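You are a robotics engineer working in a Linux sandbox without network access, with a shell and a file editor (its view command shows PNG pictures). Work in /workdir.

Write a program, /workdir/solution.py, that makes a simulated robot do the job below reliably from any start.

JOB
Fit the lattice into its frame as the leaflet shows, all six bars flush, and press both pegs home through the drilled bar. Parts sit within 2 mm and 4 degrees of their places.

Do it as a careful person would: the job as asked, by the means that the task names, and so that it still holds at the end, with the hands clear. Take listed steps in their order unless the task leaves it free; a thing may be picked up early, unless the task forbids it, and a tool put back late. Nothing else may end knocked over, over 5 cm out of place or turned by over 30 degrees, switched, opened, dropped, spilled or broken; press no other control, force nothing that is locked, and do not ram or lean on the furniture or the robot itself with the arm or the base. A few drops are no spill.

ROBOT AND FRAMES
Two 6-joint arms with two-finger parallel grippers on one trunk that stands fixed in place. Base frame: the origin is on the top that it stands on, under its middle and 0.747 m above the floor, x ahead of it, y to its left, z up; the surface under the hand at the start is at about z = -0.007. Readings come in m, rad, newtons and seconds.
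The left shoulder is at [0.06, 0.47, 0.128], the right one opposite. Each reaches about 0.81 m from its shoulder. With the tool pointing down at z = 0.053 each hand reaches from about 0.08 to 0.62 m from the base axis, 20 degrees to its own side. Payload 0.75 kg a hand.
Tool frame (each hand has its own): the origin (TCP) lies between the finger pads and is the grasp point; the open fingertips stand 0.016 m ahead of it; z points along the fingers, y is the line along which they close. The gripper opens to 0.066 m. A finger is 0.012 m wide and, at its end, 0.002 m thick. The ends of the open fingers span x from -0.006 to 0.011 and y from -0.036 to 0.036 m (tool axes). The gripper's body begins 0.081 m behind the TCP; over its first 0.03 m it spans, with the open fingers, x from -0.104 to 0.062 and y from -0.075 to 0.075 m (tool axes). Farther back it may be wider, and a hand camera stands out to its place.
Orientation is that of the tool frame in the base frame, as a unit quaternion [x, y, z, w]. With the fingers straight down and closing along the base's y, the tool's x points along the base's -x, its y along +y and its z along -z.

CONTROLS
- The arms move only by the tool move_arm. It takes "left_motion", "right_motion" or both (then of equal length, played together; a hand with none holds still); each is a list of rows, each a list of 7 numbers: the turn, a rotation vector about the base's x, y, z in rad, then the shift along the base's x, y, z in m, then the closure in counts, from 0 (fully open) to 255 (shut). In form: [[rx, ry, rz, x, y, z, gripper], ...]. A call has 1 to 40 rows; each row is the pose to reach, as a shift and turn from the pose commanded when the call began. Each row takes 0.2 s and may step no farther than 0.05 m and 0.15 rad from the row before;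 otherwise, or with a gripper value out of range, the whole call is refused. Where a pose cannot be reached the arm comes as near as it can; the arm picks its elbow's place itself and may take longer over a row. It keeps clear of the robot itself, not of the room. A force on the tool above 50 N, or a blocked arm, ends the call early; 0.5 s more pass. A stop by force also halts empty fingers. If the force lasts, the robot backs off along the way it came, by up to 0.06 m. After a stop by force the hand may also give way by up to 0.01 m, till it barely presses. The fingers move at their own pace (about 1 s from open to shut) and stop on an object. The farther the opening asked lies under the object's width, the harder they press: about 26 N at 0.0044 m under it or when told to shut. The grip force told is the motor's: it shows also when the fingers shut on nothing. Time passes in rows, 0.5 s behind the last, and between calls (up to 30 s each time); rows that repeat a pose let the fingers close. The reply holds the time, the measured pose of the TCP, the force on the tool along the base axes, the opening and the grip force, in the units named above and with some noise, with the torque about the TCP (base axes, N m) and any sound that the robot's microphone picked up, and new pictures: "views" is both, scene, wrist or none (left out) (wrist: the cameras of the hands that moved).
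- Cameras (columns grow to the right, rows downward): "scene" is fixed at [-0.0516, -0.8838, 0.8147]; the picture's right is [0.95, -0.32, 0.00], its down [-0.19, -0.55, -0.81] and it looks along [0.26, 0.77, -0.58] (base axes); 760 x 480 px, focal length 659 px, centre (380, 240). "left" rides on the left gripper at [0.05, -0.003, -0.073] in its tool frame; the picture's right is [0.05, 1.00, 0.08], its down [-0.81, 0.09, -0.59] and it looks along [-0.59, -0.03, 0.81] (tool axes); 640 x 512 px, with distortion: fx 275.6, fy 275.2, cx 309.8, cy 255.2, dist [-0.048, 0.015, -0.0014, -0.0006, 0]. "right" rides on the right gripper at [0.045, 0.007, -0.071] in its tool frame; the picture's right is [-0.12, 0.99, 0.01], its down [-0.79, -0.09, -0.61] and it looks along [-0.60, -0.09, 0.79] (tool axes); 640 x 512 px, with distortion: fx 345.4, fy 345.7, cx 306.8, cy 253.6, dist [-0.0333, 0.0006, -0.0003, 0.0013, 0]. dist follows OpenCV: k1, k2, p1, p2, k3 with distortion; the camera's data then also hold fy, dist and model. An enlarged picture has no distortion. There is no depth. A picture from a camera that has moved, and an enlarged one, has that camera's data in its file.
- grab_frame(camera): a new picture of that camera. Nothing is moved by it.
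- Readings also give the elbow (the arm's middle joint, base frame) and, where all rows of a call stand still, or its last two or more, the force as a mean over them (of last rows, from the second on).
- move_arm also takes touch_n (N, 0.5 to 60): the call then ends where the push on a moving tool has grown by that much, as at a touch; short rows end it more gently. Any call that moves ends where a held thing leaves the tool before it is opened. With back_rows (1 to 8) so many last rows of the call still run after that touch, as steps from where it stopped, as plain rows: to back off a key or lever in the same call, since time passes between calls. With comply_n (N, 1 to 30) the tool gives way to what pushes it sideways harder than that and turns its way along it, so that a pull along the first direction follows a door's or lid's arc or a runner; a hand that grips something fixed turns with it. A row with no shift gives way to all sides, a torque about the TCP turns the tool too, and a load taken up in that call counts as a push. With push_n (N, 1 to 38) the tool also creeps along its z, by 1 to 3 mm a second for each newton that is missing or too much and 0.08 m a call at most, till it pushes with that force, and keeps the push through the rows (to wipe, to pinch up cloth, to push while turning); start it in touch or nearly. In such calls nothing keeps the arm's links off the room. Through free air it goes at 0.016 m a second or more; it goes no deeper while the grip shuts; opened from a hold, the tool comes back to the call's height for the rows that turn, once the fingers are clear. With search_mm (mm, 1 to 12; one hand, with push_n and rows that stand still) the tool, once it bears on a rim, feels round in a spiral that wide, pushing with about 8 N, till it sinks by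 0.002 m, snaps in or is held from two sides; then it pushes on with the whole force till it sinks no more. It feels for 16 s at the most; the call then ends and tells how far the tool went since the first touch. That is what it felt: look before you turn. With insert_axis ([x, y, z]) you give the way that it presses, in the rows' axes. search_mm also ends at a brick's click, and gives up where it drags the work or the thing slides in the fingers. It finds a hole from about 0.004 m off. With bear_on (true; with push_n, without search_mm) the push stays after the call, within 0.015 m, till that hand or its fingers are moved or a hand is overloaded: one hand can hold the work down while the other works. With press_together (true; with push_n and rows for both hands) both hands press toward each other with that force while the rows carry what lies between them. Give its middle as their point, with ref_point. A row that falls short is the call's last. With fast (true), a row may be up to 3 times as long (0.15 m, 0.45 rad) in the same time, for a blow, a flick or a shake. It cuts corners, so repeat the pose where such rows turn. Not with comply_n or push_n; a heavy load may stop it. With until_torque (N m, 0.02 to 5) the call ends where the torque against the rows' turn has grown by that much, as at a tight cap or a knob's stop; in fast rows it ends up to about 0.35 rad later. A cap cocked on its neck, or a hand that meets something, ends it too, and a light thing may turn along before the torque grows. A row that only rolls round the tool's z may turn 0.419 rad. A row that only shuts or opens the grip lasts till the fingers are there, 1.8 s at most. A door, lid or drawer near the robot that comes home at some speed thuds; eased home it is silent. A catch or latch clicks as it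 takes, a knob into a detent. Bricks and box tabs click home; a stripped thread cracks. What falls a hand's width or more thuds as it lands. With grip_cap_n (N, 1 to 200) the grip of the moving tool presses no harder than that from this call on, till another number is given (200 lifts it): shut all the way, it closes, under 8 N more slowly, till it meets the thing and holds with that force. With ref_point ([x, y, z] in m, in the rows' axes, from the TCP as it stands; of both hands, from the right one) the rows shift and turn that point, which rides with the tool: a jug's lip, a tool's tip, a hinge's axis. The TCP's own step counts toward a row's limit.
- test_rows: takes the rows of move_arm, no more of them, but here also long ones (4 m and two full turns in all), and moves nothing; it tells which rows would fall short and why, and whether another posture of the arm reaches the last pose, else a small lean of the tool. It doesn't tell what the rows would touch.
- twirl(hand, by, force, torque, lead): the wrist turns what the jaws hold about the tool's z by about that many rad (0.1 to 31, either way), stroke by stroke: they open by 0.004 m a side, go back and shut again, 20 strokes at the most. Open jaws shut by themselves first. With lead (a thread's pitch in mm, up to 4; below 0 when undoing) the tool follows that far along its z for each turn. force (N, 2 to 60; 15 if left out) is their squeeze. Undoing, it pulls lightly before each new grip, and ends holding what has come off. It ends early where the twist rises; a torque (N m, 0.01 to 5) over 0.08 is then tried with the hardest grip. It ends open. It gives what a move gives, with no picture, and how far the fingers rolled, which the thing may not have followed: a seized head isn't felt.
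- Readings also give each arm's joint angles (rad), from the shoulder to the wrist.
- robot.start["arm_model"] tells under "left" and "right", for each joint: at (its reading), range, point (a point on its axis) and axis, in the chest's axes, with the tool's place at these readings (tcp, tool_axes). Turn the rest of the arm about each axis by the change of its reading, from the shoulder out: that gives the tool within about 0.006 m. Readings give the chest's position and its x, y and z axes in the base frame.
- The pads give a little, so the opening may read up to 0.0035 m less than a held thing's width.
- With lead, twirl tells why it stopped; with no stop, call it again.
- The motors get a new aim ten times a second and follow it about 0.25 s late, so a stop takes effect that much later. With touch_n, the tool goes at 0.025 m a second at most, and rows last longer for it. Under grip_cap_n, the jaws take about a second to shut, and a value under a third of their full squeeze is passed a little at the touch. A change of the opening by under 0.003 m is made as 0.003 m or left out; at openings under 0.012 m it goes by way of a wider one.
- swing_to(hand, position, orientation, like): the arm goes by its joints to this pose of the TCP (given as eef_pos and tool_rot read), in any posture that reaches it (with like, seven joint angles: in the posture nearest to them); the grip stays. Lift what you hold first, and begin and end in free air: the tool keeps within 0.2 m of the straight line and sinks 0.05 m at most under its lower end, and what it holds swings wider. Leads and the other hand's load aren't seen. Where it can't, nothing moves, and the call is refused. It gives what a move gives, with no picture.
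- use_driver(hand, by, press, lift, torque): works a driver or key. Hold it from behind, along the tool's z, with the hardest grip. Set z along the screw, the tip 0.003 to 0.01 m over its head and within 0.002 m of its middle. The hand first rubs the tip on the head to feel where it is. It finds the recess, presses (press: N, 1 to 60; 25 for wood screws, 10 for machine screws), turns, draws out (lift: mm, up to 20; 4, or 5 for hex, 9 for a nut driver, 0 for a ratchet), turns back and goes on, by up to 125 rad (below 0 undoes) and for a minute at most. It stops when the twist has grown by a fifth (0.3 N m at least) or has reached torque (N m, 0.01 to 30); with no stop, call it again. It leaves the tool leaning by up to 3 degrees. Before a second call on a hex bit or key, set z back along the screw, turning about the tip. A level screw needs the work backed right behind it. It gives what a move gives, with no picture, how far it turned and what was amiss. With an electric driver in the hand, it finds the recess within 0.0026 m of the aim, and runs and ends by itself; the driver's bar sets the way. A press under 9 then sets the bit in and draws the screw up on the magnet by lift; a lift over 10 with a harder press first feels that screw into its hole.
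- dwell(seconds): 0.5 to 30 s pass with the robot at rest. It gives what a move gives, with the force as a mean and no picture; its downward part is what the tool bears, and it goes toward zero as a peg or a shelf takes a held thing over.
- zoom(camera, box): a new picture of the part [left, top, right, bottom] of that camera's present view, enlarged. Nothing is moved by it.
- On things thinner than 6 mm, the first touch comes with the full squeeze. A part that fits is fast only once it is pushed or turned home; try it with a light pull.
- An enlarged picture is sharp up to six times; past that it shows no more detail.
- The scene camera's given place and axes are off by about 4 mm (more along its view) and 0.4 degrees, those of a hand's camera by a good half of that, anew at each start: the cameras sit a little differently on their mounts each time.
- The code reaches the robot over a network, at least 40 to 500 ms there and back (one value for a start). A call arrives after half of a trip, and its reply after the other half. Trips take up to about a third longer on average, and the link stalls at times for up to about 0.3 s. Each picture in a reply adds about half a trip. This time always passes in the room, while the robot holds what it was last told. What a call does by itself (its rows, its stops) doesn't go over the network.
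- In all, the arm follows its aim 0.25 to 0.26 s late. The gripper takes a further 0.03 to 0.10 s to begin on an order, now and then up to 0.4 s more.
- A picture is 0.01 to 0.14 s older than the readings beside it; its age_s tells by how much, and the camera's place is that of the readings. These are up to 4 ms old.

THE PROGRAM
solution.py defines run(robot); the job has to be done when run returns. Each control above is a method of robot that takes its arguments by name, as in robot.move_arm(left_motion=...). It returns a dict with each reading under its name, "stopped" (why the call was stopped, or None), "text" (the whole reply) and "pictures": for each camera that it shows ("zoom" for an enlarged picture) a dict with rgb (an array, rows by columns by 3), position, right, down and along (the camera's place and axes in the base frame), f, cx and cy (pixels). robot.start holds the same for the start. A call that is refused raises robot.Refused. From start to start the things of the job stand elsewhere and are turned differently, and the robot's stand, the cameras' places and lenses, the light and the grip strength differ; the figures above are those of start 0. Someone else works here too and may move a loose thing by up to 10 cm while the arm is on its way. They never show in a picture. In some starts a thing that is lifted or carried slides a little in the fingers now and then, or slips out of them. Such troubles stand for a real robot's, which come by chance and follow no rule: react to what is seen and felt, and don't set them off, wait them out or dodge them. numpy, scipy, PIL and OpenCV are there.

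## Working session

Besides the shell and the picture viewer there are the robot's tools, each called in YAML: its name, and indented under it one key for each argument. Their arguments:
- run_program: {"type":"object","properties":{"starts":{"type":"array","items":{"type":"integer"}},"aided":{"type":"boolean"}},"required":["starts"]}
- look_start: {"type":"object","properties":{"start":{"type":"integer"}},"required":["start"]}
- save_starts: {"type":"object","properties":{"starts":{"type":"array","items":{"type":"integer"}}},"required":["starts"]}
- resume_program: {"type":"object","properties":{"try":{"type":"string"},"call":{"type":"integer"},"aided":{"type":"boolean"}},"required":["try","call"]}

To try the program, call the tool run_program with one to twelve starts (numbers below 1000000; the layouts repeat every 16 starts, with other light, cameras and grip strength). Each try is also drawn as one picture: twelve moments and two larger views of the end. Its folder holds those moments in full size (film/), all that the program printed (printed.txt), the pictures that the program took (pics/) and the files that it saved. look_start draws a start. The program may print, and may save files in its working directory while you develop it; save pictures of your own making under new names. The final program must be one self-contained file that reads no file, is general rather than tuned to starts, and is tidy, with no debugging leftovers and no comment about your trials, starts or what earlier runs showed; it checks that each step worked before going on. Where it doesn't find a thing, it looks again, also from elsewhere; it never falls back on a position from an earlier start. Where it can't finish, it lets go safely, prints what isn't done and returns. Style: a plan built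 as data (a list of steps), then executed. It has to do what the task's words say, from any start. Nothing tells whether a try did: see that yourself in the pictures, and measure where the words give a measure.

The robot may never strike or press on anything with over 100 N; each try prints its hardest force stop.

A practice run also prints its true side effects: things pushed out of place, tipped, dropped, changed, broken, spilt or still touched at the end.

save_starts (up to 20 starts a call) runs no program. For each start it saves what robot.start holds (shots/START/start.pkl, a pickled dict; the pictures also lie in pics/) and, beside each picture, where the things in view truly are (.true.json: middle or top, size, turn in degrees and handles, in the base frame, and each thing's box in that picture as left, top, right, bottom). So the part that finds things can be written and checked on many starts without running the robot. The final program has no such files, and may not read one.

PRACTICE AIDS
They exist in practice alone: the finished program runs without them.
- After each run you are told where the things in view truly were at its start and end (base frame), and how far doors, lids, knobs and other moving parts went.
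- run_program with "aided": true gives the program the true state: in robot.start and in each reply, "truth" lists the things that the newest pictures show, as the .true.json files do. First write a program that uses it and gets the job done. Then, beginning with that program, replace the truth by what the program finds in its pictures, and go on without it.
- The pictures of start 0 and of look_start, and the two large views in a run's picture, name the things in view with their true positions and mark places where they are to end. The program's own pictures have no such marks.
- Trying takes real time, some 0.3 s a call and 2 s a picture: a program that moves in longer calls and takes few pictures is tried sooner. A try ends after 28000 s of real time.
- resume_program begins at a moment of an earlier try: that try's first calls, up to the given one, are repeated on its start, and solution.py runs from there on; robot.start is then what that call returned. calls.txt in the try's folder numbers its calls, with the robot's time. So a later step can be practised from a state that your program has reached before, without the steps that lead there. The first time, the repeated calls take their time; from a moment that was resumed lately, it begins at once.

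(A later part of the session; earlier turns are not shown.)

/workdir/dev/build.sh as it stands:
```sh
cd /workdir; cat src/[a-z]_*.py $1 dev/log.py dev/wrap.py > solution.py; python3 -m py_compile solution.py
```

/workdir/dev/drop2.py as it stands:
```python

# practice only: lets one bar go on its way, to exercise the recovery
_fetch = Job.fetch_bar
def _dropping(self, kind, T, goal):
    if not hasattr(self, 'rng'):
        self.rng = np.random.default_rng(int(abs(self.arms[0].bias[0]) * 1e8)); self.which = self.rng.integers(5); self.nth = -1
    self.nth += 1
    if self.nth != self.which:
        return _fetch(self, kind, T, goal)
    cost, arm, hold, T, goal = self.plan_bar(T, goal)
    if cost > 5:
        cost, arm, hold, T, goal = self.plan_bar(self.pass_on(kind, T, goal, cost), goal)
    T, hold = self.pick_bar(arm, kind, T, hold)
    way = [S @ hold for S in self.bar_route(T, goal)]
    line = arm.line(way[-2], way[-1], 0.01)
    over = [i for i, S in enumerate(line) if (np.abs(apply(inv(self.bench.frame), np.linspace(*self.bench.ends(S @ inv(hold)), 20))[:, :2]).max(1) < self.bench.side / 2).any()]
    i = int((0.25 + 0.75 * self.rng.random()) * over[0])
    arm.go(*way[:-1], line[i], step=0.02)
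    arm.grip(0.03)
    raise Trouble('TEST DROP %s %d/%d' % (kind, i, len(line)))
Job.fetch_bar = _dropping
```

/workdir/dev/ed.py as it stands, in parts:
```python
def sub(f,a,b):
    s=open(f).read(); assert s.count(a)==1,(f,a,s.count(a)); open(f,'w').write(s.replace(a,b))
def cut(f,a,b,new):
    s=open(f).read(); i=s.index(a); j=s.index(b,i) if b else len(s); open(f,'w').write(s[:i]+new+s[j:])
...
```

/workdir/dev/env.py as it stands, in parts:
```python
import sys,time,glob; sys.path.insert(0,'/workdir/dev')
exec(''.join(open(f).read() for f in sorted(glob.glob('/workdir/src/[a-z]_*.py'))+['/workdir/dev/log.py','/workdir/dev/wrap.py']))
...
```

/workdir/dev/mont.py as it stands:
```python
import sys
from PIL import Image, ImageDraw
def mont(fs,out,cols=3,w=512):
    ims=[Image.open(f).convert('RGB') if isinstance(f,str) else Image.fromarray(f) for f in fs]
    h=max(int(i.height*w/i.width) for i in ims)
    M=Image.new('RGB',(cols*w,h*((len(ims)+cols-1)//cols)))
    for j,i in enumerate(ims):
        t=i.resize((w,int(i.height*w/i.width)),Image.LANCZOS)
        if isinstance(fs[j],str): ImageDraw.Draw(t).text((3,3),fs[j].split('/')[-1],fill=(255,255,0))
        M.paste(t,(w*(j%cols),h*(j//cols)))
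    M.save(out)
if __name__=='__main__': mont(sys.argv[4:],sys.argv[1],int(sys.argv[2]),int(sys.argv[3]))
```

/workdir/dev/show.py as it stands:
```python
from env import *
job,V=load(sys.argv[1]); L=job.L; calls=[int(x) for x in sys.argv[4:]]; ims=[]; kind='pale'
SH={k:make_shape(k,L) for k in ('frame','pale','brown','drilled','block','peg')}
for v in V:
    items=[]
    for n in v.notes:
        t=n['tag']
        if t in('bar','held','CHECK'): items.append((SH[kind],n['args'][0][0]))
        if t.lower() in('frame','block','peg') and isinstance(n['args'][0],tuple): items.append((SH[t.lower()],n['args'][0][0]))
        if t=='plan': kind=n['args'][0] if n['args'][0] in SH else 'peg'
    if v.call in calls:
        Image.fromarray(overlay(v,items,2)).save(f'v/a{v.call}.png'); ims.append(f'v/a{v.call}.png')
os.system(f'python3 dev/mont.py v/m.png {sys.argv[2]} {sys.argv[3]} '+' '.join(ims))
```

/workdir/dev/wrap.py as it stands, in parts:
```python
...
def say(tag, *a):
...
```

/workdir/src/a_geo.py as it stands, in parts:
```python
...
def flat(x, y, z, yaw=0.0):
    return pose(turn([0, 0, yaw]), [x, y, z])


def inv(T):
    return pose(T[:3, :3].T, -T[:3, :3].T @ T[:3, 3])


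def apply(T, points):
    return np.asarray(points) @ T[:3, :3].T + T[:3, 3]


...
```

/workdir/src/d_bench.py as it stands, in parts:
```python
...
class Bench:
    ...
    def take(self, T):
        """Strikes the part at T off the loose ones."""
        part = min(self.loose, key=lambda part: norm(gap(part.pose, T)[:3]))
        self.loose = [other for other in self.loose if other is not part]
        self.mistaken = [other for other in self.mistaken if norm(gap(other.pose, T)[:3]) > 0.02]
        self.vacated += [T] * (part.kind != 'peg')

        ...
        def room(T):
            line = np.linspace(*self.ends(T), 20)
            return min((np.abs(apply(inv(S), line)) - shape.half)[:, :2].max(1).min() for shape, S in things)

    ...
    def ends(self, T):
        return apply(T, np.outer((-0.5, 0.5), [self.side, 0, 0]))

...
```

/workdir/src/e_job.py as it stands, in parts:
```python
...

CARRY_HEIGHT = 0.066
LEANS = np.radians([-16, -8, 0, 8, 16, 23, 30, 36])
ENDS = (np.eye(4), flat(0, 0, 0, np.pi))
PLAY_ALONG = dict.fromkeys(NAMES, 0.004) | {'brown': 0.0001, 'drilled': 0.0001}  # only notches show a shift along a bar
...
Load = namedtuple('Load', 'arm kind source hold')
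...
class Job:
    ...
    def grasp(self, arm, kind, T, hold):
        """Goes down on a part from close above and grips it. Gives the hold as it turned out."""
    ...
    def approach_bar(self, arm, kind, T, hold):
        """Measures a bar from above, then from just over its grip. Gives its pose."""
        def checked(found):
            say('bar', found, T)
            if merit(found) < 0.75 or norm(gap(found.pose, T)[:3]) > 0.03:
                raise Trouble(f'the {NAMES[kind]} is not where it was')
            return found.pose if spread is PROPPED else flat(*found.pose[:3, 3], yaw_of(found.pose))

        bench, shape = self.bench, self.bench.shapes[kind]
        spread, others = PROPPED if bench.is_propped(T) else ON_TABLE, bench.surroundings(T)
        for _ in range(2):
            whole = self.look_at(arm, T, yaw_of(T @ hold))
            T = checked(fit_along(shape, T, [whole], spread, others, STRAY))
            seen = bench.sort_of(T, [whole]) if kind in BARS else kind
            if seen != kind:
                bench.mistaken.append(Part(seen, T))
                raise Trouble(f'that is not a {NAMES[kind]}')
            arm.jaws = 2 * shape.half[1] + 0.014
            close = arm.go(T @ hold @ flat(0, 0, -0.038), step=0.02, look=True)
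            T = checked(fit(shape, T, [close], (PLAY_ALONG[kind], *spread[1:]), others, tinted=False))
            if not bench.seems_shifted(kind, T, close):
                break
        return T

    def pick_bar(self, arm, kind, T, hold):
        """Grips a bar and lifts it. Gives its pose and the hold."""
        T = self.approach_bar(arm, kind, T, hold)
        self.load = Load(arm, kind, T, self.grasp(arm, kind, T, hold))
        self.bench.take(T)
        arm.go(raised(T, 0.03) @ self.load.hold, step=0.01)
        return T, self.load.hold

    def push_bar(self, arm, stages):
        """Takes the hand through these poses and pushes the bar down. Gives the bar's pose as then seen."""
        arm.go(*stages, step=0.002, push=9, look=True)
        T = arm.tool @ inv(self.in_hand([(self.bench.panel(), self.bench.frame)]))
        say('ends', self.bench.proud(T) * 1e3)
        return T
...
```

View /workdir/v/m.png

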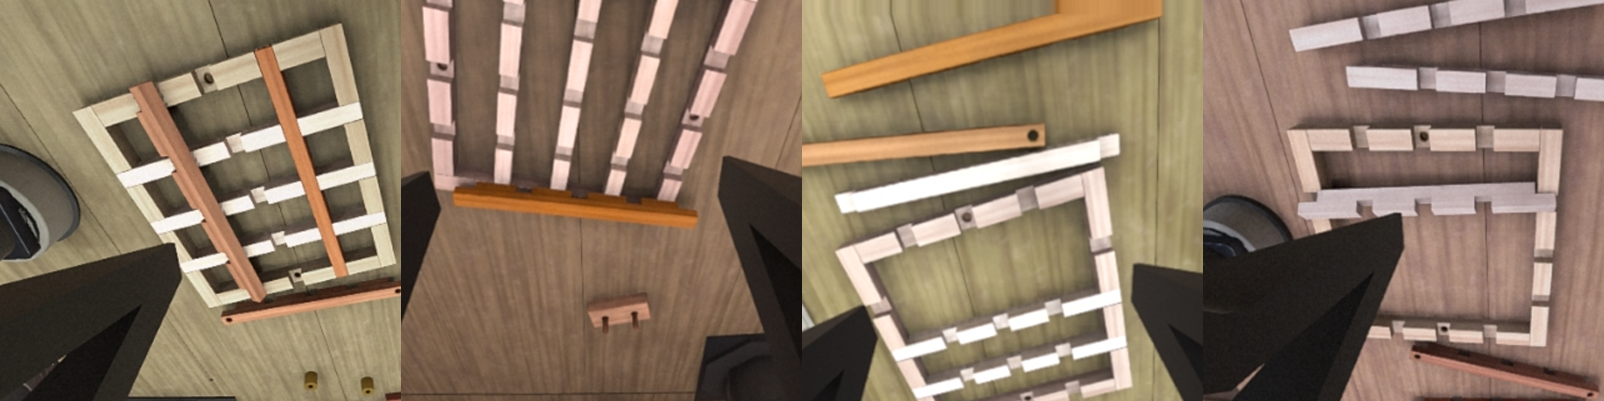

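```bash
cd /workdir && rm -f v/m.png && python3 dev/show.py runs/034_start25 2 760 62 63; ls -la v/m.png; cat src/d_bench*
```

```text
-rw-r--r-- 1 agent agent 970144 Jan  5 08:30 v/m.png


# ---------------------------------------------------------------- what is where

# How far a pose may be off: along, across and up in m, then roll, pitch and yaw in rad.
ON_TABLE = (0.005, 0.004, 0.003, 0.005, 0.005, 0.03)
PROPPED = (0.005, 0.004, 0.006, 0.01, 0.06, 0.03)
IN_BLOCK = (0.0005, 0.0005, 0.0005, 0.01, 0.01, 0.01)
ANYHOW = (0.02, 0.02, 0.02, 0.06, 0.06, 0.06)
STRAY = 0.1  # how far someone else may move a loose part
LINES = {'pale': (-1, 0, 1), 'brown': (-1, 1), 'drilled': (0,), 'peg': (-1, 1)}
Part = namedtuple('Part', 'kind pose')
Place = namedtuple('Place', 'kind line')


class Assembly:
    """Shapes that move as one: (shape, pose within the whole) pairs."""

    def __init__(self, members):
        self.members = members

    def edges(self, T, view):
        return [np.concatenate(x) for x in zip(*[shape.edges(T @ at, view) for shape, at in self.members])]

    def hides(self, T, view, points):
        return np.any([shape.hides(T @ at, view, points) for shape, at in self.members], axis=0)


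def spot_frame(view):
    """The frame in a picture from an uncalibrated camera: its fit, and the side that it seems to have."""
    chart = Chart([view], 0.017, (-0.02, -0.38), (0.58, 0.42))
    shapes = [make_shape('frame', side) for side in np.arange(0.19, 0.285, 0.01)]
    found = best_first((*chart.matches(shape, 1, span=90)[0], shape) for shape in shapes)
    return max(((fit(shape, T, [view], ANYHOW, reach=0.008), 2 * shape.half[0]) for _, T, shape in found[:3]),
               key=lambda pair: pair[0].support)


class Bench:
    """The frame (its x axis through the two holes), the places filled so far, and the loose parts."""

    def __init__(self, frame, side, views):
        self.side, self.height = side, HEIGHT * side
        self.shapes = {kind: make_shape(kind, side) for kind in NAMES}
        self.filled, self.loose, self.block, self.vacated, self.mistaken = [], [], [], [], []
        floors = [[x * side, 0, (HEIGHT / 2 - UPPER_CUT) * side] for x in (-HOLE_AT, HOLE_AT)]
        ways = [frame, frame @ flat(0, 0, 0, np.pi / 2)]
        holes = [sum(darkness(views, p, PEG_RADIUS * side, (self.shapes['frame'], T)) for p in apply(T, floors))
                 for T in ways]
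        say('holes', np.round(holes, 2))
        if abs(holes[0] - holes[1]) < 0.2:
            raise Trouble("the frame's holes are not seen")
        self.frame, self.origin, self.kit_ys = ways[np.argmax(holes)], frame[:3, 3], [frame[1, 3]]
        self.frame_redness = {arm: redness(self.shapes['frame'], frame, [view for view in views if view.arm is arm])
                              for arm in {view.arm for view in views}}

    def seat(self, place):
        """Where the part of a place belongs, within the frame."""
        if place.kind == 'peg':
            return flat(place.line * HOLE_AT * self.side, 0, (PEG_LENGTH - HEIGHT) / 2 * self.side)
        return flat(0, 0, 0, np.pi / 2 * (place.kind == 'pale')) @ flat(0, place.line * SPACING * self.side, 0)

    def goal(self, place):
        return self.frame @ self.seat(place)

    def open_places(self, kind):
        return [Place(kind, line) for line in LINES[kind] if (kind, line) not in self.filled]

    def count(self, kind):
        return sum(place.kind == kind for place in self.filled)

    def stock(self, kind):
        """The loose parts of a kind, upright or toppled."""
        parts = [part for part in self.loose if kind in part.kind]
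        if not parts:
            raise Trouble(f'no loose {NAMES[kind]} is seen')
        return parts

    def take(self, T):
        """Strikes the part at T off the loose ones."""
        part = min(self.loose, key=lambda part: norm(gap(part.pose, T)[:3]))
        self.loose = [other for other in self.loose if other is not part]
        self.mistaken = [other for other in self.mistaken if norm(gap(other.pose, T)[:3]) > 0.02]
        self.vacated += [T] * (part.kind != 'peg')

    def free_spots(self):
        """Where bars have lain and there is still room for one, with the fingers."""
        def room(T):
            line = np.linspace(*self.ends(T), 20)
            return min((np.abs(apply(inv(S), line)) - shape.half)[:, :2].max(1).min() for shape, S in things)

        things = [(self.shapes['frame'], self.frame)] + self.block + [(self.shapes[p.kind], p.pose) for p in self.loose]
        return [T for T in self.vacated if room(T) > 0.018]

    def ends(self, T):
        return apply(T, np.outer((-0.5, 0.5), [self.side, 0, 0]))

    def proud(self, T):
        """How far the two ends of a bar at T stand above the frame."""
        return apply(inv(self.frame), self.ends(T))[:, 2]

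    def is_propped(self, T):
        return self.proud(T).max() > 0.007

    def is_flush(self, place, view):
        found = fit(self.shapes[place.kind], self.goal(place), [view], (0.002, 0.0003, 0.005, 0.002, 0.05, 0.002),
                    [(self.panel(), self.frame)])
        say('CHECK', found, self.goal(place))
        return found.support > 0.55 and self.proud(found.pose).max() < 0.002

    def confirm(self, place, view):
        """Notes a place as filled, if the view shows its bar flush. Tells whether it does."""
        self.filled.append(place)
        with contextlib.suppress(Trouble):
            self.follow_frame(view)
            if self.is_flush(place, view):
                return True
        self.filled.pop()
        return False

    def peg_top(self, place, view):
        """The top of the peg that stands in a hole. It may stand high, and lean."""
        shape, home = self.shapes['peg'], self.goal(place)
        top, toward = shape.half * [0, 0, 1], unit((view.pose[:3, 3] - home[:3, 3]) * [1, 1, 0])
        guesses = [raised(about(apply(home, -top), lean * toward) @ home, rise)
                   for rise in np.linspace(0, 0.016, 5) for lean in (0, -0.07, 0.07, -0.14, 0.14)]
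        found = max((fit(shape, T, [view], (0.0005, 0.0005, 0.002, 0.03, 0.03, 0.001), [(self.panel(), self.frame)],
                         reach=0.002, tinted=False) for T in guesses), key=lambda f: f.support * f.count ** 0.3)
        say('peg', found, home)
        return apply(found.pose if found.support > 0.65 else raised(home, 0.01), top)

    def gapes(self, place, view):
        """Whether a peg's hole shows black and empty."""
        mouth = apply(self.frame, [place.line * HOLE_AT * self.side, 0, self.height / 2])
        say('dark', round(darkness([view], mouth, HOLE_RADIUS * self.side), 2))
        return darkness([view], mouth, HOLE_RADIUS * self.side) > 0.77

    def panel(self):
        bars = [(self.shapes[p.kind], self.seat(p)) for p in self.filled if p.kind != 'peg']
        return Assembly([(self.shapes['frame'], np.eye(4))] + bars)

    def surroundings(self, T):
        """What may cover a part that lies at T."""
        near = [p for p in self.loose if p.kind != 'peg' and 0.015 < norm(gap(p.pose, T)[:3]) < self.side]
        return [(self.panel(), self.frame)] + self.block + [(self.shapes[p.kind], p.pose) for p in near]

    def seems_shifted(self, kind, T, view):
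        """Whether a bar fits the view better somewhere else along its length."""
        merits = [merit(fit(self.shapes[kind], S, [view], ON_TABLE, reach=0.002, tinted=False))
                  for S in lengthwise(T, STRAY)]
        say('shifted', round(max(merits[5:]) - max(merits[:3]), 2))
        return max(merits[5:]) > max(merits[:3]) + 0.015

    def follow_frame(self, view, held=()):
        """Measures the frame anew, as it slides a little whenever something is pressed into it."""
        panel = self.panel()
        found = fit(panel, self.frame, [view], (0.004, 0.004, 0.003, 0.004, 0.004, 0.02),
                    [(panel, self.frame), *held], reach=0.008)
        say('frame', found, self.frame)
        if merit(found) < 0.62:
            raise Trouble('the frame is not where it was')
        self.frame = found.pose

    def find_frame(self, chart, views):
        """Looks for the frame all over the table, in case it has been moved."""
        (_, T), = chart.matches(self.shapes['frame'], 1, span=90)
        T = flat(*T[:3, 3], yaw_of(self.frame) + wrap(yaw_of(T) - yaw_of(self.frame), np.pi / 2))
        found = max((fit(self.panel(), guess, self.best_views(self.shapes['frame'], guess, views), ON_TABLE,
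                         [(self.panel(), guess)], reach=0.008) for guess in (self.frame, T)), key=merit)
        say('refound', found, self.frame)
        if merit(found) < 0.6:
            raise Trouble('the frame is not seen')
        self.frame = flat(*found.pose[:3, 3], yaw_of(found.pose))

    def best_views(self, shape, T, views):
        def remoteness(view):
            return norm(view.pose[:3, 3] - T[:3, 3]) - view.shows(view.project(apply(T, shape.rim[0]))).mean()
        return sorted(views, key=remoteness)[:2]

    def runs_along(self, T, lines):
        """Whether a bar at T is the same as one at any of these poses."""
        return any((np.abs(apply(inv(S), self.ends(T)))[:, :2] < (self.side, 0.012)).all() for S in lines)

    def is_over_frame(self, T):
        return np.abs(apply(inv(self.frame), T[:3, 3])).max() < self.side / 2

    def search(self, shape, chart, views, count):
        """The likeliest places of a thing of this shape that stands on the table, as (rating, pose) pairs."""
        rough = []
        for score, T in chart.matches(shape, 20):
            if score > 0.45 and not self.is_over_frame(T):
                fits = [(fit(shape, T, [view], ON_TABLE), view) for view in self.best_views(shape, T, views)]
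                found, view = max(fits, key=lambda pair: merit(pair[0]))
                rough.append((score + found.support / 2, score, found.pose, view))
        fine = [(score, fit_along(shape, T, [view], ON_TABLE)) for _, score, T, view in best_first(rough)[:count]]
        return [(score + found.support / 2, found.pose) for score, found in fine]

    def search_fallen(self, kind, views):
        """Like search, for a bar that may lie on its side or on other parts: (rating, pose, state) triples."""
        def is_new(T):
            fitted = self.is_over_frame(T) and not self.is_propped(T) and not self.runs_along(T, empty)
            return not fitted and not self.runs_along(T, [part.pose for part in self.loose])

        rough, empty = [], [self.goal(place) for bar in BARS for place in self.open_places(bar)]
        for state, lift in itertools.product(('', TOPPLED), (0, 0.5, 1)):
            shape, spread = self.shapes[state + kind], PROPPED if lift else ON_TABLE
            slopes = [pose(turn([0, pitch, 0])) for pitch in (0, -0.15, 0.15) if lift or not pitch]
            chart = self.chart(views, 2 * shape.half[2] + lift * self.height, self.kit_ys)
            for score, T in chart.matches(shape, 20, 360 if state else 180):
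                if score > 0.3 and min(self.kit_ys) - STRAY < T[1, 3] < max(self.kit_ys) + STRAY and is_new(T):
                    pair = self.best_views(shape, T, views)
                    found = max((fit(shape, T @ slope, pair, spread, reach=0.006) for slope in slopes), key=merit)
                    if is_new(found.pose):
                        rough.append((merit(found) + score / 2, score, found.pose, pair, spread, state))
        fine = [(score, fit_along(self.shapes[state + kind], T, pair, spread, span=0.05), state)
                for _, score, T, pair, spread, state in best_first(rough)[:8]]
        return [(merit(found) + score / 2, found.pose, state) for score, found, state in fine if is_new(found.pose)]

    def sort_of(self, T, views):
        """Tells the bars apart: by their colour against the frame's, and by their holes."""
        shape = self.shapes['brown']
        view = self.best_views(shape, T, views)[0]
        if redness(shape, T, [view]) < self.frame_redness[view.arm] + 0.08:
            return 'pale'
        holes = sum(max(darkness(views, apply(T, [x * self.side + shift, 0, self.height / 2]), HOLE_RADIUS * self.side)
                        for shift in np.linspace(-0.006, 0.006, 7)) for x in (-HOLE_AT, HOLE_AT))
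        say('holes', round(holes, 2))
        return 'drilled' if holes > 0.45 else 'brown'

    def chart(self, views, height, ys=(-0.5, 0.56)):
        """The table round these values of y, charted at this height above it."""
        z = self.frame[2, 3] - self.height / 2 + height
        return Chart(views, z, (-0.1, min(ys) - 0.22), (0.7, max(ys) + 0.22))

    def take_stock(self, views):
        """Finds the frame and the loose parts in pictures of the whole table, the plainest to see first."""
        chart, standing = self.chart(views, self.height), {}
        self.find_frame(chart, views)
        self.loose, self.block = [], []
        for kinds in filter(self.missing, (BARS[:1], BARS[1:])):
            found = self.search(self.shapes[kinds[0]], chart, views, len(self.missing(kinds)) + 3)
            standing[kinds] = [(rating, T, '') for rating, T in found]
            self.note_bars(kinds, standing[kinds], views, 1.1)
        self.kit_ys += [part.pose[1, 3] for part in self.loose]
        for kinds in filter(self.missing, standing):
            self.note_bars(kinds, self.search_fallen(kinds[0], views), views, 1.0)
            self.note_bars(kinds, standing[kinds], views, 1.05)
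        self.find_pegs(chart, views)

    def missing(self, kinds):
        """One entry for each bar of these kinds that is neither fitted nor found."""
        return [kind for kind in kinds
                for _ in range(len(self.open_places(kind)) - sum(kind in part.kind for part in self.loose))]

    def note_bars(self, kinds, candidates, views, least):
        """Notes the best rated of the candidates as the missing bars of these kinds."""
        for rating, T, state in best_first(candidates):
            missing = self.missing(kinds)
            if not missing or rating < least - 0.15 or self.runs_along(T, [part.pose for part in self.loose]):
                continue
            say('candidate', state + kinds[0], round(rating, 2), T[:3, 3], round(yaw_of(T), 2), self.proud(T) * 1e3)
            known = [part.kind for part in self.mistaken if norm(gap(part.pose, T)[:3]) < 0.02]
            kind = known[-1] if known else self.sort_of(T, views)
            if kind in kinds and rating > least:
                kind = kind if kind in missing else missing[0]
                seated = [place for place in self.open_places(kind)
                          if norm(gap(self.goal(place), T)[:3]) < 0.003 and self.proud(T).max() < 0.002]
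                self.filled += seated
                self.loose += [] if seated else [Part(state + kind, T)]

    def find_pegs(self, chart, views):
        """Notes the block and its pegs. Only a slanting view tells a peg from an empty hole."""
        block, options = self.shapes['block'], []
        z = PEG_FOOT + PEG_LENGTH / 2 - BLOCK[2] / 2
        slots = [flat(x * self.side, 0, z * self.side) for x in (-PEG_AT, PEG_AT)]
        for rating, T in self.search(block, chart, views, 3):
            support = np.zeros(2)
            for view in views:
                if 0.5 < unit(view.pose[:3, 3] - T[:3, 3])[2] < 0.92:
                    seen = fit(block, T, [view], ON_TABLE).pose
                    support = np.maximum(support, [self.fit_peg(seen @ slot, view, seen).support for slot in slots])
            options.append((rating + support.max() / 2, T, support))
            say('candidate', 'block', round(rating, 2), T[:3, 3], support)
        if options:
            _, T, support = best_first(options)[0]
            self.block = [(block, T)]
            self.loose += [Part('peg', T @ slot) for slot, seen in zip(slots, support) if seen > 0.65]

    def fit_peg(self, T, view, block, reach=0.001, tinted=True):
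        return fit(self.shapes['peg'], T, [view], IN_BLOCK, [(self.shapes['block'], block)], reach, tinted)

    def move_block(self, T):
        """Notes a new pose of the block, with its pegs. Gives the motion."""
        (shape, old), = self.block
        motion = T @ inv(old)
        self.block = [(shape, T)]
        self.loose = [Part('peg', motion @ part.pose) if part.kind == 'peg' else part for part in self.loose]
        return motion
```

View /workdir/v/m.png

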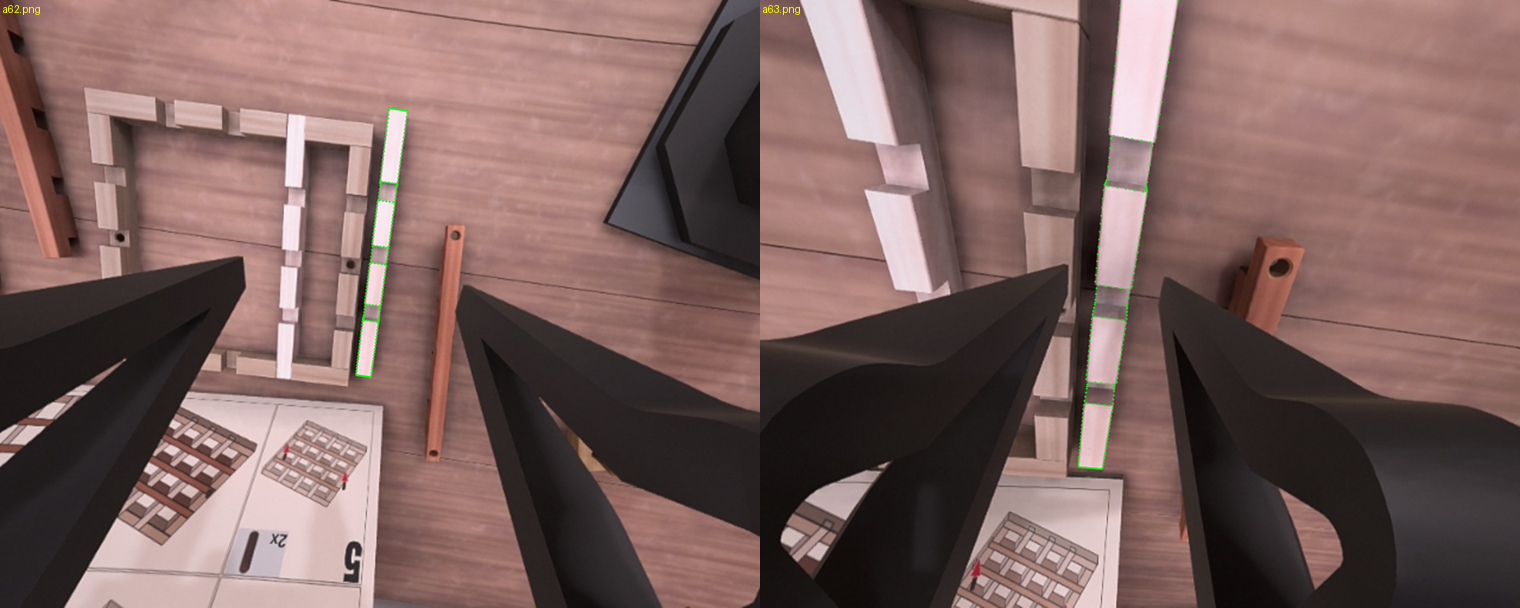

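```bash
cd /workdir && cp -r src dev/src_034 && cat src/a_geo* && sed -n 1,140p src/b_vis*
```

```text
"""Fits a six-bar lattice into its frame and pegs it.

The hand cameras map the table and calibrate both arms against the frame. Every part is then
measured from close by, picked, measured again in the hand, seated and checked in a picture.
"""
import contextlib
import itertools
from collections import namedtuple

import cv2
import numpy as np
from scipy.spatial.transform import Rotation

# Proportions of the kit, as fractions of the frame's side. The side itself is measured.
WIDTH, HEIGHT, RAIL, SPACING, NOTCH, LAP = 0.0634, 0.0975, 0.0761, 0.229, 0.0652, 0.0768
UPPER_CUT, LOWER_CUT = 0.0483, 0.0499
HOLE_AT, HOLE_RADIUS, PEG_RADIUS, PEG_LENGTH = 0.462, 0.0168, 0.016, 0.144
BLOCK, PEG_AT, PEG_FOOT = (0.339, 0.153, 0.085), 0.085, 0.0425

BARS = ('pale', 'brown', 'drilled')
TOPPLED = 'toppled '  # put before the kind of a bar that lies on its side
NAMES = {state + kind: f'{state}{kind} bar' for state in ('', TOPPLED) for kind in BARS}
NAMES.update(peg='peg', block='peg block', frame='frame')


class Trouble(Exception):
    """A step did not work out."""


def cheapest(options):
    """Of tuples that begin with a cost, the one that costs least."""
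    return min(options, key=lambda option: option[0])


def best_first(matches):
    """Tuples that begin with a rating, from the highest down."""
    return sorted(matches, key=lambda match: -match[0])


# ---------------------------------------------------------------- poses (4 x 4 matrices)

def turn(vector):
    return cv2.Rodrigues(np.asarray(vector, float))[0]


def turn_of(R):
    return Rotation.from_matrix(R).as_rotvec()


def pose(R, p=(0, 0, 0)):
    T = np.eye(4)
    T[:3, :3], T[:3, 3] = R, p
    return T


def flat(x, y, z, yaw=0.0):
    return pose(turn([0, 0, yaw]), [x, y, z])


def inv(T):
    return pose(T[:3, :3].T, -T[:3, :3].T @ T[:3, 3])


def apply(T, points):
    return np.asarray(points) @ T[:3, :3].T + T[:3, 3]


def shifted(T, shift):
    return pose(T[:3, :3], T[:3, 3] + shift)


def raised(T, dz):
    return shifted(T, [0, 0, dz])


def nudged(T, step):
    """T after a shift step[:3] and a turn step[3:] about its own origin, both in base axes."""
    return pose(turn(step[3:]) @ T[:3, :3], T[:3, 3] + step[:3])


def about(point, vector):
    """The motion that turns about a point."""
    return pose(turn(vector), point - turn(vector) @ point)


def gap(A, B):
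    """The step that nudges B to A."""
    return np.r_[A[:3, 3] - B[:3, 3], turn_of(A[:3, :3] @ B[:3, :3].T)]


def yaw_of(T):
    return np.arctan2(-T[0, 1], T[1, 1])


def wrap(angle, period=2 * np.pi):
    return (angle + period / 2) % period - period / 2


def norm(v):
    return np.linalg.norm(v, axis=-1)


def unit(v):
    return v / (norm(v)[..., None] + 1e-12)


def hand_turn(yaw, lean=0.0):
    """A hand that points down, its camera looking along yaw, its fingers swung that way by lean."""
    return turn([0, 0, yaw]) @ turn([0, -lean, 0]) @ np.diag([-1.0, 1.0, -1.0])


# ---------------------------------------------------------------- seeing

LIGHT = np.array([0.3, 0.35, 0.35])
RED = np.array([1.0, -0.4, -0.6])
WARM = LIGHT + 2 * RED


class View:
    """A picture with its camera model."""

    def __init__(self, picture):
        self.rgb = np.asarray(picture['rgb'])[..., :3].astype(np.float32)
        axes = np.column_stack([picture['right'], picture['down'], picture['along']])
        self.pose = pose(Rotation.from_matrix(axes).as_matrix(), picture['position'])
        self.focal = np.array([picture['f'], picture.get('fy', picture['f'])])
        self.centre = np.array([picture['cx'], picture['cy']]) - 0.5
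        self.dist = np.asarray(picture.get('dist', np.zeros(5)), float)
        self.size = np.array(self.rgb.shape[1::-1])
        self.arm = self.joints = None
        soft = cv2.GaussianBlur(self.rgb, (0, 0), 1.0)
        top = soft.max(2)
        black = (top < 0.36 * np.percentile(top, 75)) & (top - soft.min(2) < 8 + 0.25 * top)
        black = cv2.morphologyEx(black.astype(np.uint8), cv2.MORPH_OPEN, np.ones((7, 7)))
        self.robot_mask = black.astype(np.float32)

    def mask(self, corners, covered):
        """Notes whether the robot covers what lies within these corners."""
        outline = np.linspace(corners, np.roll(corners, -1, 0), 8, axis=1).reshape(-1, 3)
        cv2.fillPoly(self.robot_mask, [self.project(outline).astype(np.int32)], int(covered))

    def project(self, points):
        local = apply(inv(self.pose), points)
        depth = np.maximum(local[..., 2], 1e-3)
        x, y = local[..., 0] / depth, local[..., 1] / depth
        k1, k2, p1, p2, k3 = self.dist
        r = np.minimum(x * x + y * y, 3.0)
        near = r < 3.0
        u = x * k + near * (2 * p1 * x * y + p2 * (r + 2 * x * x))
        v = y * k + near * (2 * p2 * x * y + p1 * (r + 2 * y * y))
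        return np.stack([u, v], -1) * self.focal + self.centre

    def sample(self, uv, image=None):
        image = self.rgb if image is None else image
        where = uv.reshape(len(uv), -1, 2).astype(np.float32)
        values = cv2.remap(image, where, None, cv2.INTER_LINEAR, borderMode=cv2.BORDER_REPLICATE)
        return values.reshape(uv.shape[:-1] + image.shape[2:])

    def shows(self, uv):
        """Which pixels lie in the picture and are not covered by the robot."""
        return ((uv > 2) & (uv < self.size - 3)).all(-1) & (self.sample(uv, self.robot_mask) < 0.3)


class Timber:
    """A box with box-shaped cuts and round holes. Its top stands out from its surroundings by the tint."""

    def __init__(self, size, cuts, holes, tint):
        self.half, self.tint = np.array(size) / 2, tint
        cuts = np.clip(np.reshape(cuts, (-1, 2, 3)), -self.half, self.half)
        ticks = [np.unique(np.r_[-h, h, cuts[..., a].ravel()].round(9)) for a, h in enumerate(self.half)]
        middles = np.stack(np.meshgrid(*[(t[1:] + t[:-1]) / 2 for t in ticks], indexing='ij'), -1)
        solid = np.ones(middles.shape[:3], bool)
        for low, high in cuts:
            solid &= ~((middles > low) & (middles < high)).all(-1)
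        self.boxes = np.array([[[ticks[a][cell[a] + e] for a in range(3)] for e in (0, 1)]
                               for cell in np.argwhere(solid)])
        self.tops = self.boxes[self.boxes[:, 1, 2] > self.half[2] - 1e-6]
        rows, axis = [], np.eye(3)
        for a, b, c in ((0, 1, 2), (1, 2, 0), (2, 0, 1)):
            cells = np.pad(solid, 1).transpose(a, b, c)
            for i, j, k in np.ndindex(len(ticks[a]) - 1, len(ticks[b]), len(ticks[c])):
                around = cells[i + 1, j:j + 2, k:k + 2]
                if around.sum() != 1:
                    continue
                out_b, out_c = 1 - 2 * np.argwhere(around)[0]
                low, high = ticks[a][i:i + 2]
                count = max(14 if a == 1 and abs(ticks[0][k]) == ticks[0][-1] else 1, round((high - low) / 0.003))
                for s in low + (np.arange(count) + 0.5) * (high - low) / count:
                    point = s * axis[a] + ticks[b][j] * axis[b] + ticks[c][k] * axis[c]
                    rows.append([point, axis[a], out_b * axis[b], out_c * axis[c]])
        for (x, radius), angle in itertools.product(holes, np.arange(14) * np.pi / 7):
            outward, along, up = turn([0, 0, angle])
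            rows.append([radius * outward + [x, 0, self.half[2]], along, up, -outward])
        self.rim = np.array(rows).transpose(1, 0, 2)

    def hides(self, T, view, points):
        """Which of the points this piece covers in the view."""
        points = apply(inv(T), points)
        ray = apply(inv(T), view.pose[:3, 3]) - points
        scale = norm(ray)[:, None] / np.where(np.abs(ray) < 1e-9, 1e-9, ray)
        enter, leave = 0.0003, norm(ray)[:, None]
        for a in range(3):
            t0, t1 = [(self.boxes[None, :, e, a] - points[:, a, None]) * scale[:, a, None] for e in (0, 1)]
            enter, leave = np.maximum(enter, np.minimum(t0, t1)), np.minimum(leave, np.maximum(t0, t1))
        return (leave > enter).any(1)

    def edges(self, T, view):
        """Edge points that face the camera, each with its direction, its inner side and its tint."""
        points, along, one, two = self.rim @ T[:3, :3].T
        points = points + T[:3, 3]
        ray = unit(view.pose[:3, 3] - points)
        a, b = (ray * one).sum(1), (ray * two).sum(1)
        swap = (b + 2 * (two[:, 2] > 0.7) * (b > 0) > a + 2 * (one[:, 2] > 0.7) * (a > 0))[:, None]
        face, inward = np.where(swap, two, one), -np.where(swap, one, two)
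        top = face[:, 2] > 0.7
        keep = (np.maximum(a, b) > 0.12) & (inward[:, 2] < 0.7) & ~self.hides(T, view, points)
        return points[keep], along[keep], inward[keep], np.outer(top[keep], self.tint)


class Dowel:
    """A dark cylinder along its z axis."""

    def __init__(self, radius, length):
        self.half = np.array([radius, radius, length / 2])

    def edges(self, T, view):
        radius, _, half = self.half
        eye = apply(inv(T), view.pose[:3, 3])
        rows = [[[0, s * radius, z], [0, 0, 1], [0, -s, 0]]
                for s in (-1, 1) for z in np.linspace(-0.85, 0.85, 14) * half]
        for end, a in itertools.product((-1, 1), np.linspace(-1, 1, 7)):
            x, y = np.cos(a) * np.sign(half - end * eye[2]), np.sin(a)
            rows.append([[radius * x, radius * y, end * (half - 0.0004)], [-y, x, 0], [0, 0, -end]])
        facing = T @ flat(0, 0, 0, np.arctan2(eye[1], eye[0]))
        points, along, inward = np.array(rows).transpose(1, 0, 2) @ facing[:3, :3].T
        return points + T[:3, 3], along, inward, np.tile(-LIGHT, (len(points), 1))


def make_shape(kind, side):
    """The model of one kind of part, for a frame of this side."""
    top, half = HEIGHT / 2, NOTCH / 2
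    lines = (-SPACING, 0, SPACING)
    from_above = [[(x - half, -1, top - UPPER_CUT), (x + half, 1, 1)] for x in lines]
    from_below = [[(x - half, -1, -1), (x + half, 1, LOWER_CUT - top)] for x in lines]
    laps = [[(x - LAP, -1, -1), (x + LAP, 1, LOWER_CUT - top)] for x in (-0.5, 0.5)]
    if kind == 'peg':
        return Dowel(PEG_RADIUS * side, PEG_LENGTH * side)
    if kind == 'frame':
```

```bash
cd /workdir && cat > /tmp/e.py <<'EOF'
import sys; sys.path.insert(0,'/workdir/dev')
from ed import *
cut(D, "    def free_spots(self):", "    def ends(self, T):", '''    def room(self, points):
        """How far these points keep from the frame, the block and the loose parts."""
        things = [(self.shapes['frame'], self.frame)] + self.block + [(self.shapes[p.kind], p.pose) for p in self.loose]
        return min((np.abs(apply(inv(T), points)) - shape.half).max(-1).min() for shape, T in things)

    def free_spots(self):
        """Where bars have lain and there is still room for one, with the fingers."""
        return [T for T in self.vacated if self.room(np.linspace(*self.ends(T), 20)) > 0.018]

''')
sub(J, '''        """Grips a bar and lifts it. Gives its pose and the hold."""
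        T = self.approach_bar(arm, kind, T, hold)
        self.load = Load(arm, kind, T, self.grasp(arm, kind, T, hold))
        self.bench.take(T)
''', '''        """Grips a bar and lifts it. Gives its pose and the hold.

        Beside a near neighbour the hand keeps to one side, so that its fingertip enters the gap between the two.
        """
        T = self.approach_bar(arm, kind, T, hold)
        self.bench.take(T)
        _, half, top = self.bench.shapes[kind].half
        rooms = np.array([self.bench.room(apply(T, [hold[0, 3], y, top])) for y in (-half, half)])
        T = T @ flat(0, np.clip(JAW_ROOM + 0.001 - rooms / 2, 0, JAW_ROOM - 0.0015) @ [1, -1], 0)
        say('room', rooms * 1e3)
        self.load = Load(arm, kind, T, self.grasp(arm, kind, T, hold))
''')
sub(J, "arm.jaws = 2 * shape.half[1] + 0.014", "arm.jaws = 2 * (shape.half[1] + JAW_ROOM)")
sub(J, "CARRY_HEIGHT = 0.066\n", "CARRY_HEIGHT = 0.066\nJAW_ROOM = 0.007  # between a bar and each open finger\n")
EOF
cat dev/ed.py; python3 /tmp/e.py && diff -r dev/src_034 src; sh dev/build.sh dev/drop2.py
```

```text
def sub(f,a,b):
    s=open(f).read(); assert s.count(a)==1,(f,a,s.count(a)); open(f,'w').write(s.replace(a,b))
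def cut(f,a,b,new):
    s=open(f).read(); i=s.index(a); j=s.index(b,i) if b else len(s); open(f,'w').write(s[:i]+new+s[j:])
A,B,C,D,J=['/workdir/src/'+x for x in ('a_geo.py','b_vis.py','c_arm.py','d_bench.py','e_job.py')]
diff -r dev/src_034/d_bench.py src/d_bench.py
84a85,89
>     def room(self, points):
>         """How far these points keep from the frame, the block and the loose parts."""
>         things = [(self.shapes['frame'], self.frame)] + self.block + [(self.shapes[p.kind], p.pose) for p in self.loose]
>         return min((np.abs(apply(inv(T), points)) - shape.half).max(-1).min() for shape, T in things)
> 
87,92c92
<         def room(T):
<             line = np.linspace(*self.ends(T), 20)
<             return min((np.abs(apply(inv(S), line)) - shape.half)[:, :2].max(1).min() for shape, S in things)
< 
<         things = [(self.shapes['frame'], self.frame)] + self.block + [(self.shapes[p.kind], p.pose) for p in self.loose]
<         return [T for T in self.vacated if room(T) > 0.018]
---
>         return [T for T in self.vacated if self.room(np.linspace(*self.ends(T), 20)) > 0.018]
diff -r dev/src_034/e_job.py src/e_job.py
5a6
> JAW_ROOM = 0.007  # between a bar and each open finger
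219c220
<             arm.jaws = 2 * shape.half[1] + 0.014
---
>             arm.jaws = 2 * (shape.half[1] + JAW_ROOM)
227c228,231
<         """Grips a bar and lifts it. Gives its pose and the hold."""
---
>         """Grips a bar and lifts it. Gives its pose and the hold.
> 
>         Beside a near neighbour the hand keeps to one side, so that its fingertip enters the gap between the two.
>         """
229d232
<         self.load = Load(arm, kind, T, self.grasp(arm, kind, T, hold))
230a234,238
>         _, half, top = self.bench.shapes[kind].half
>         rooms = np.array([self.bench.room(apply(T, [hold[0, 3], y, top])) for y in (-half, half)])
>         T = T @ flat(0, np.clip(JAW_ROOM + 0.001 - rooms / 2, 0, JAW_ROOM - 0.0015) @ [1, -1], 0)
>         say('room', rooms * 1e3)
>         self.load = Load(arm, kind, T, self.grasp(arm, kind, T, hold))
```

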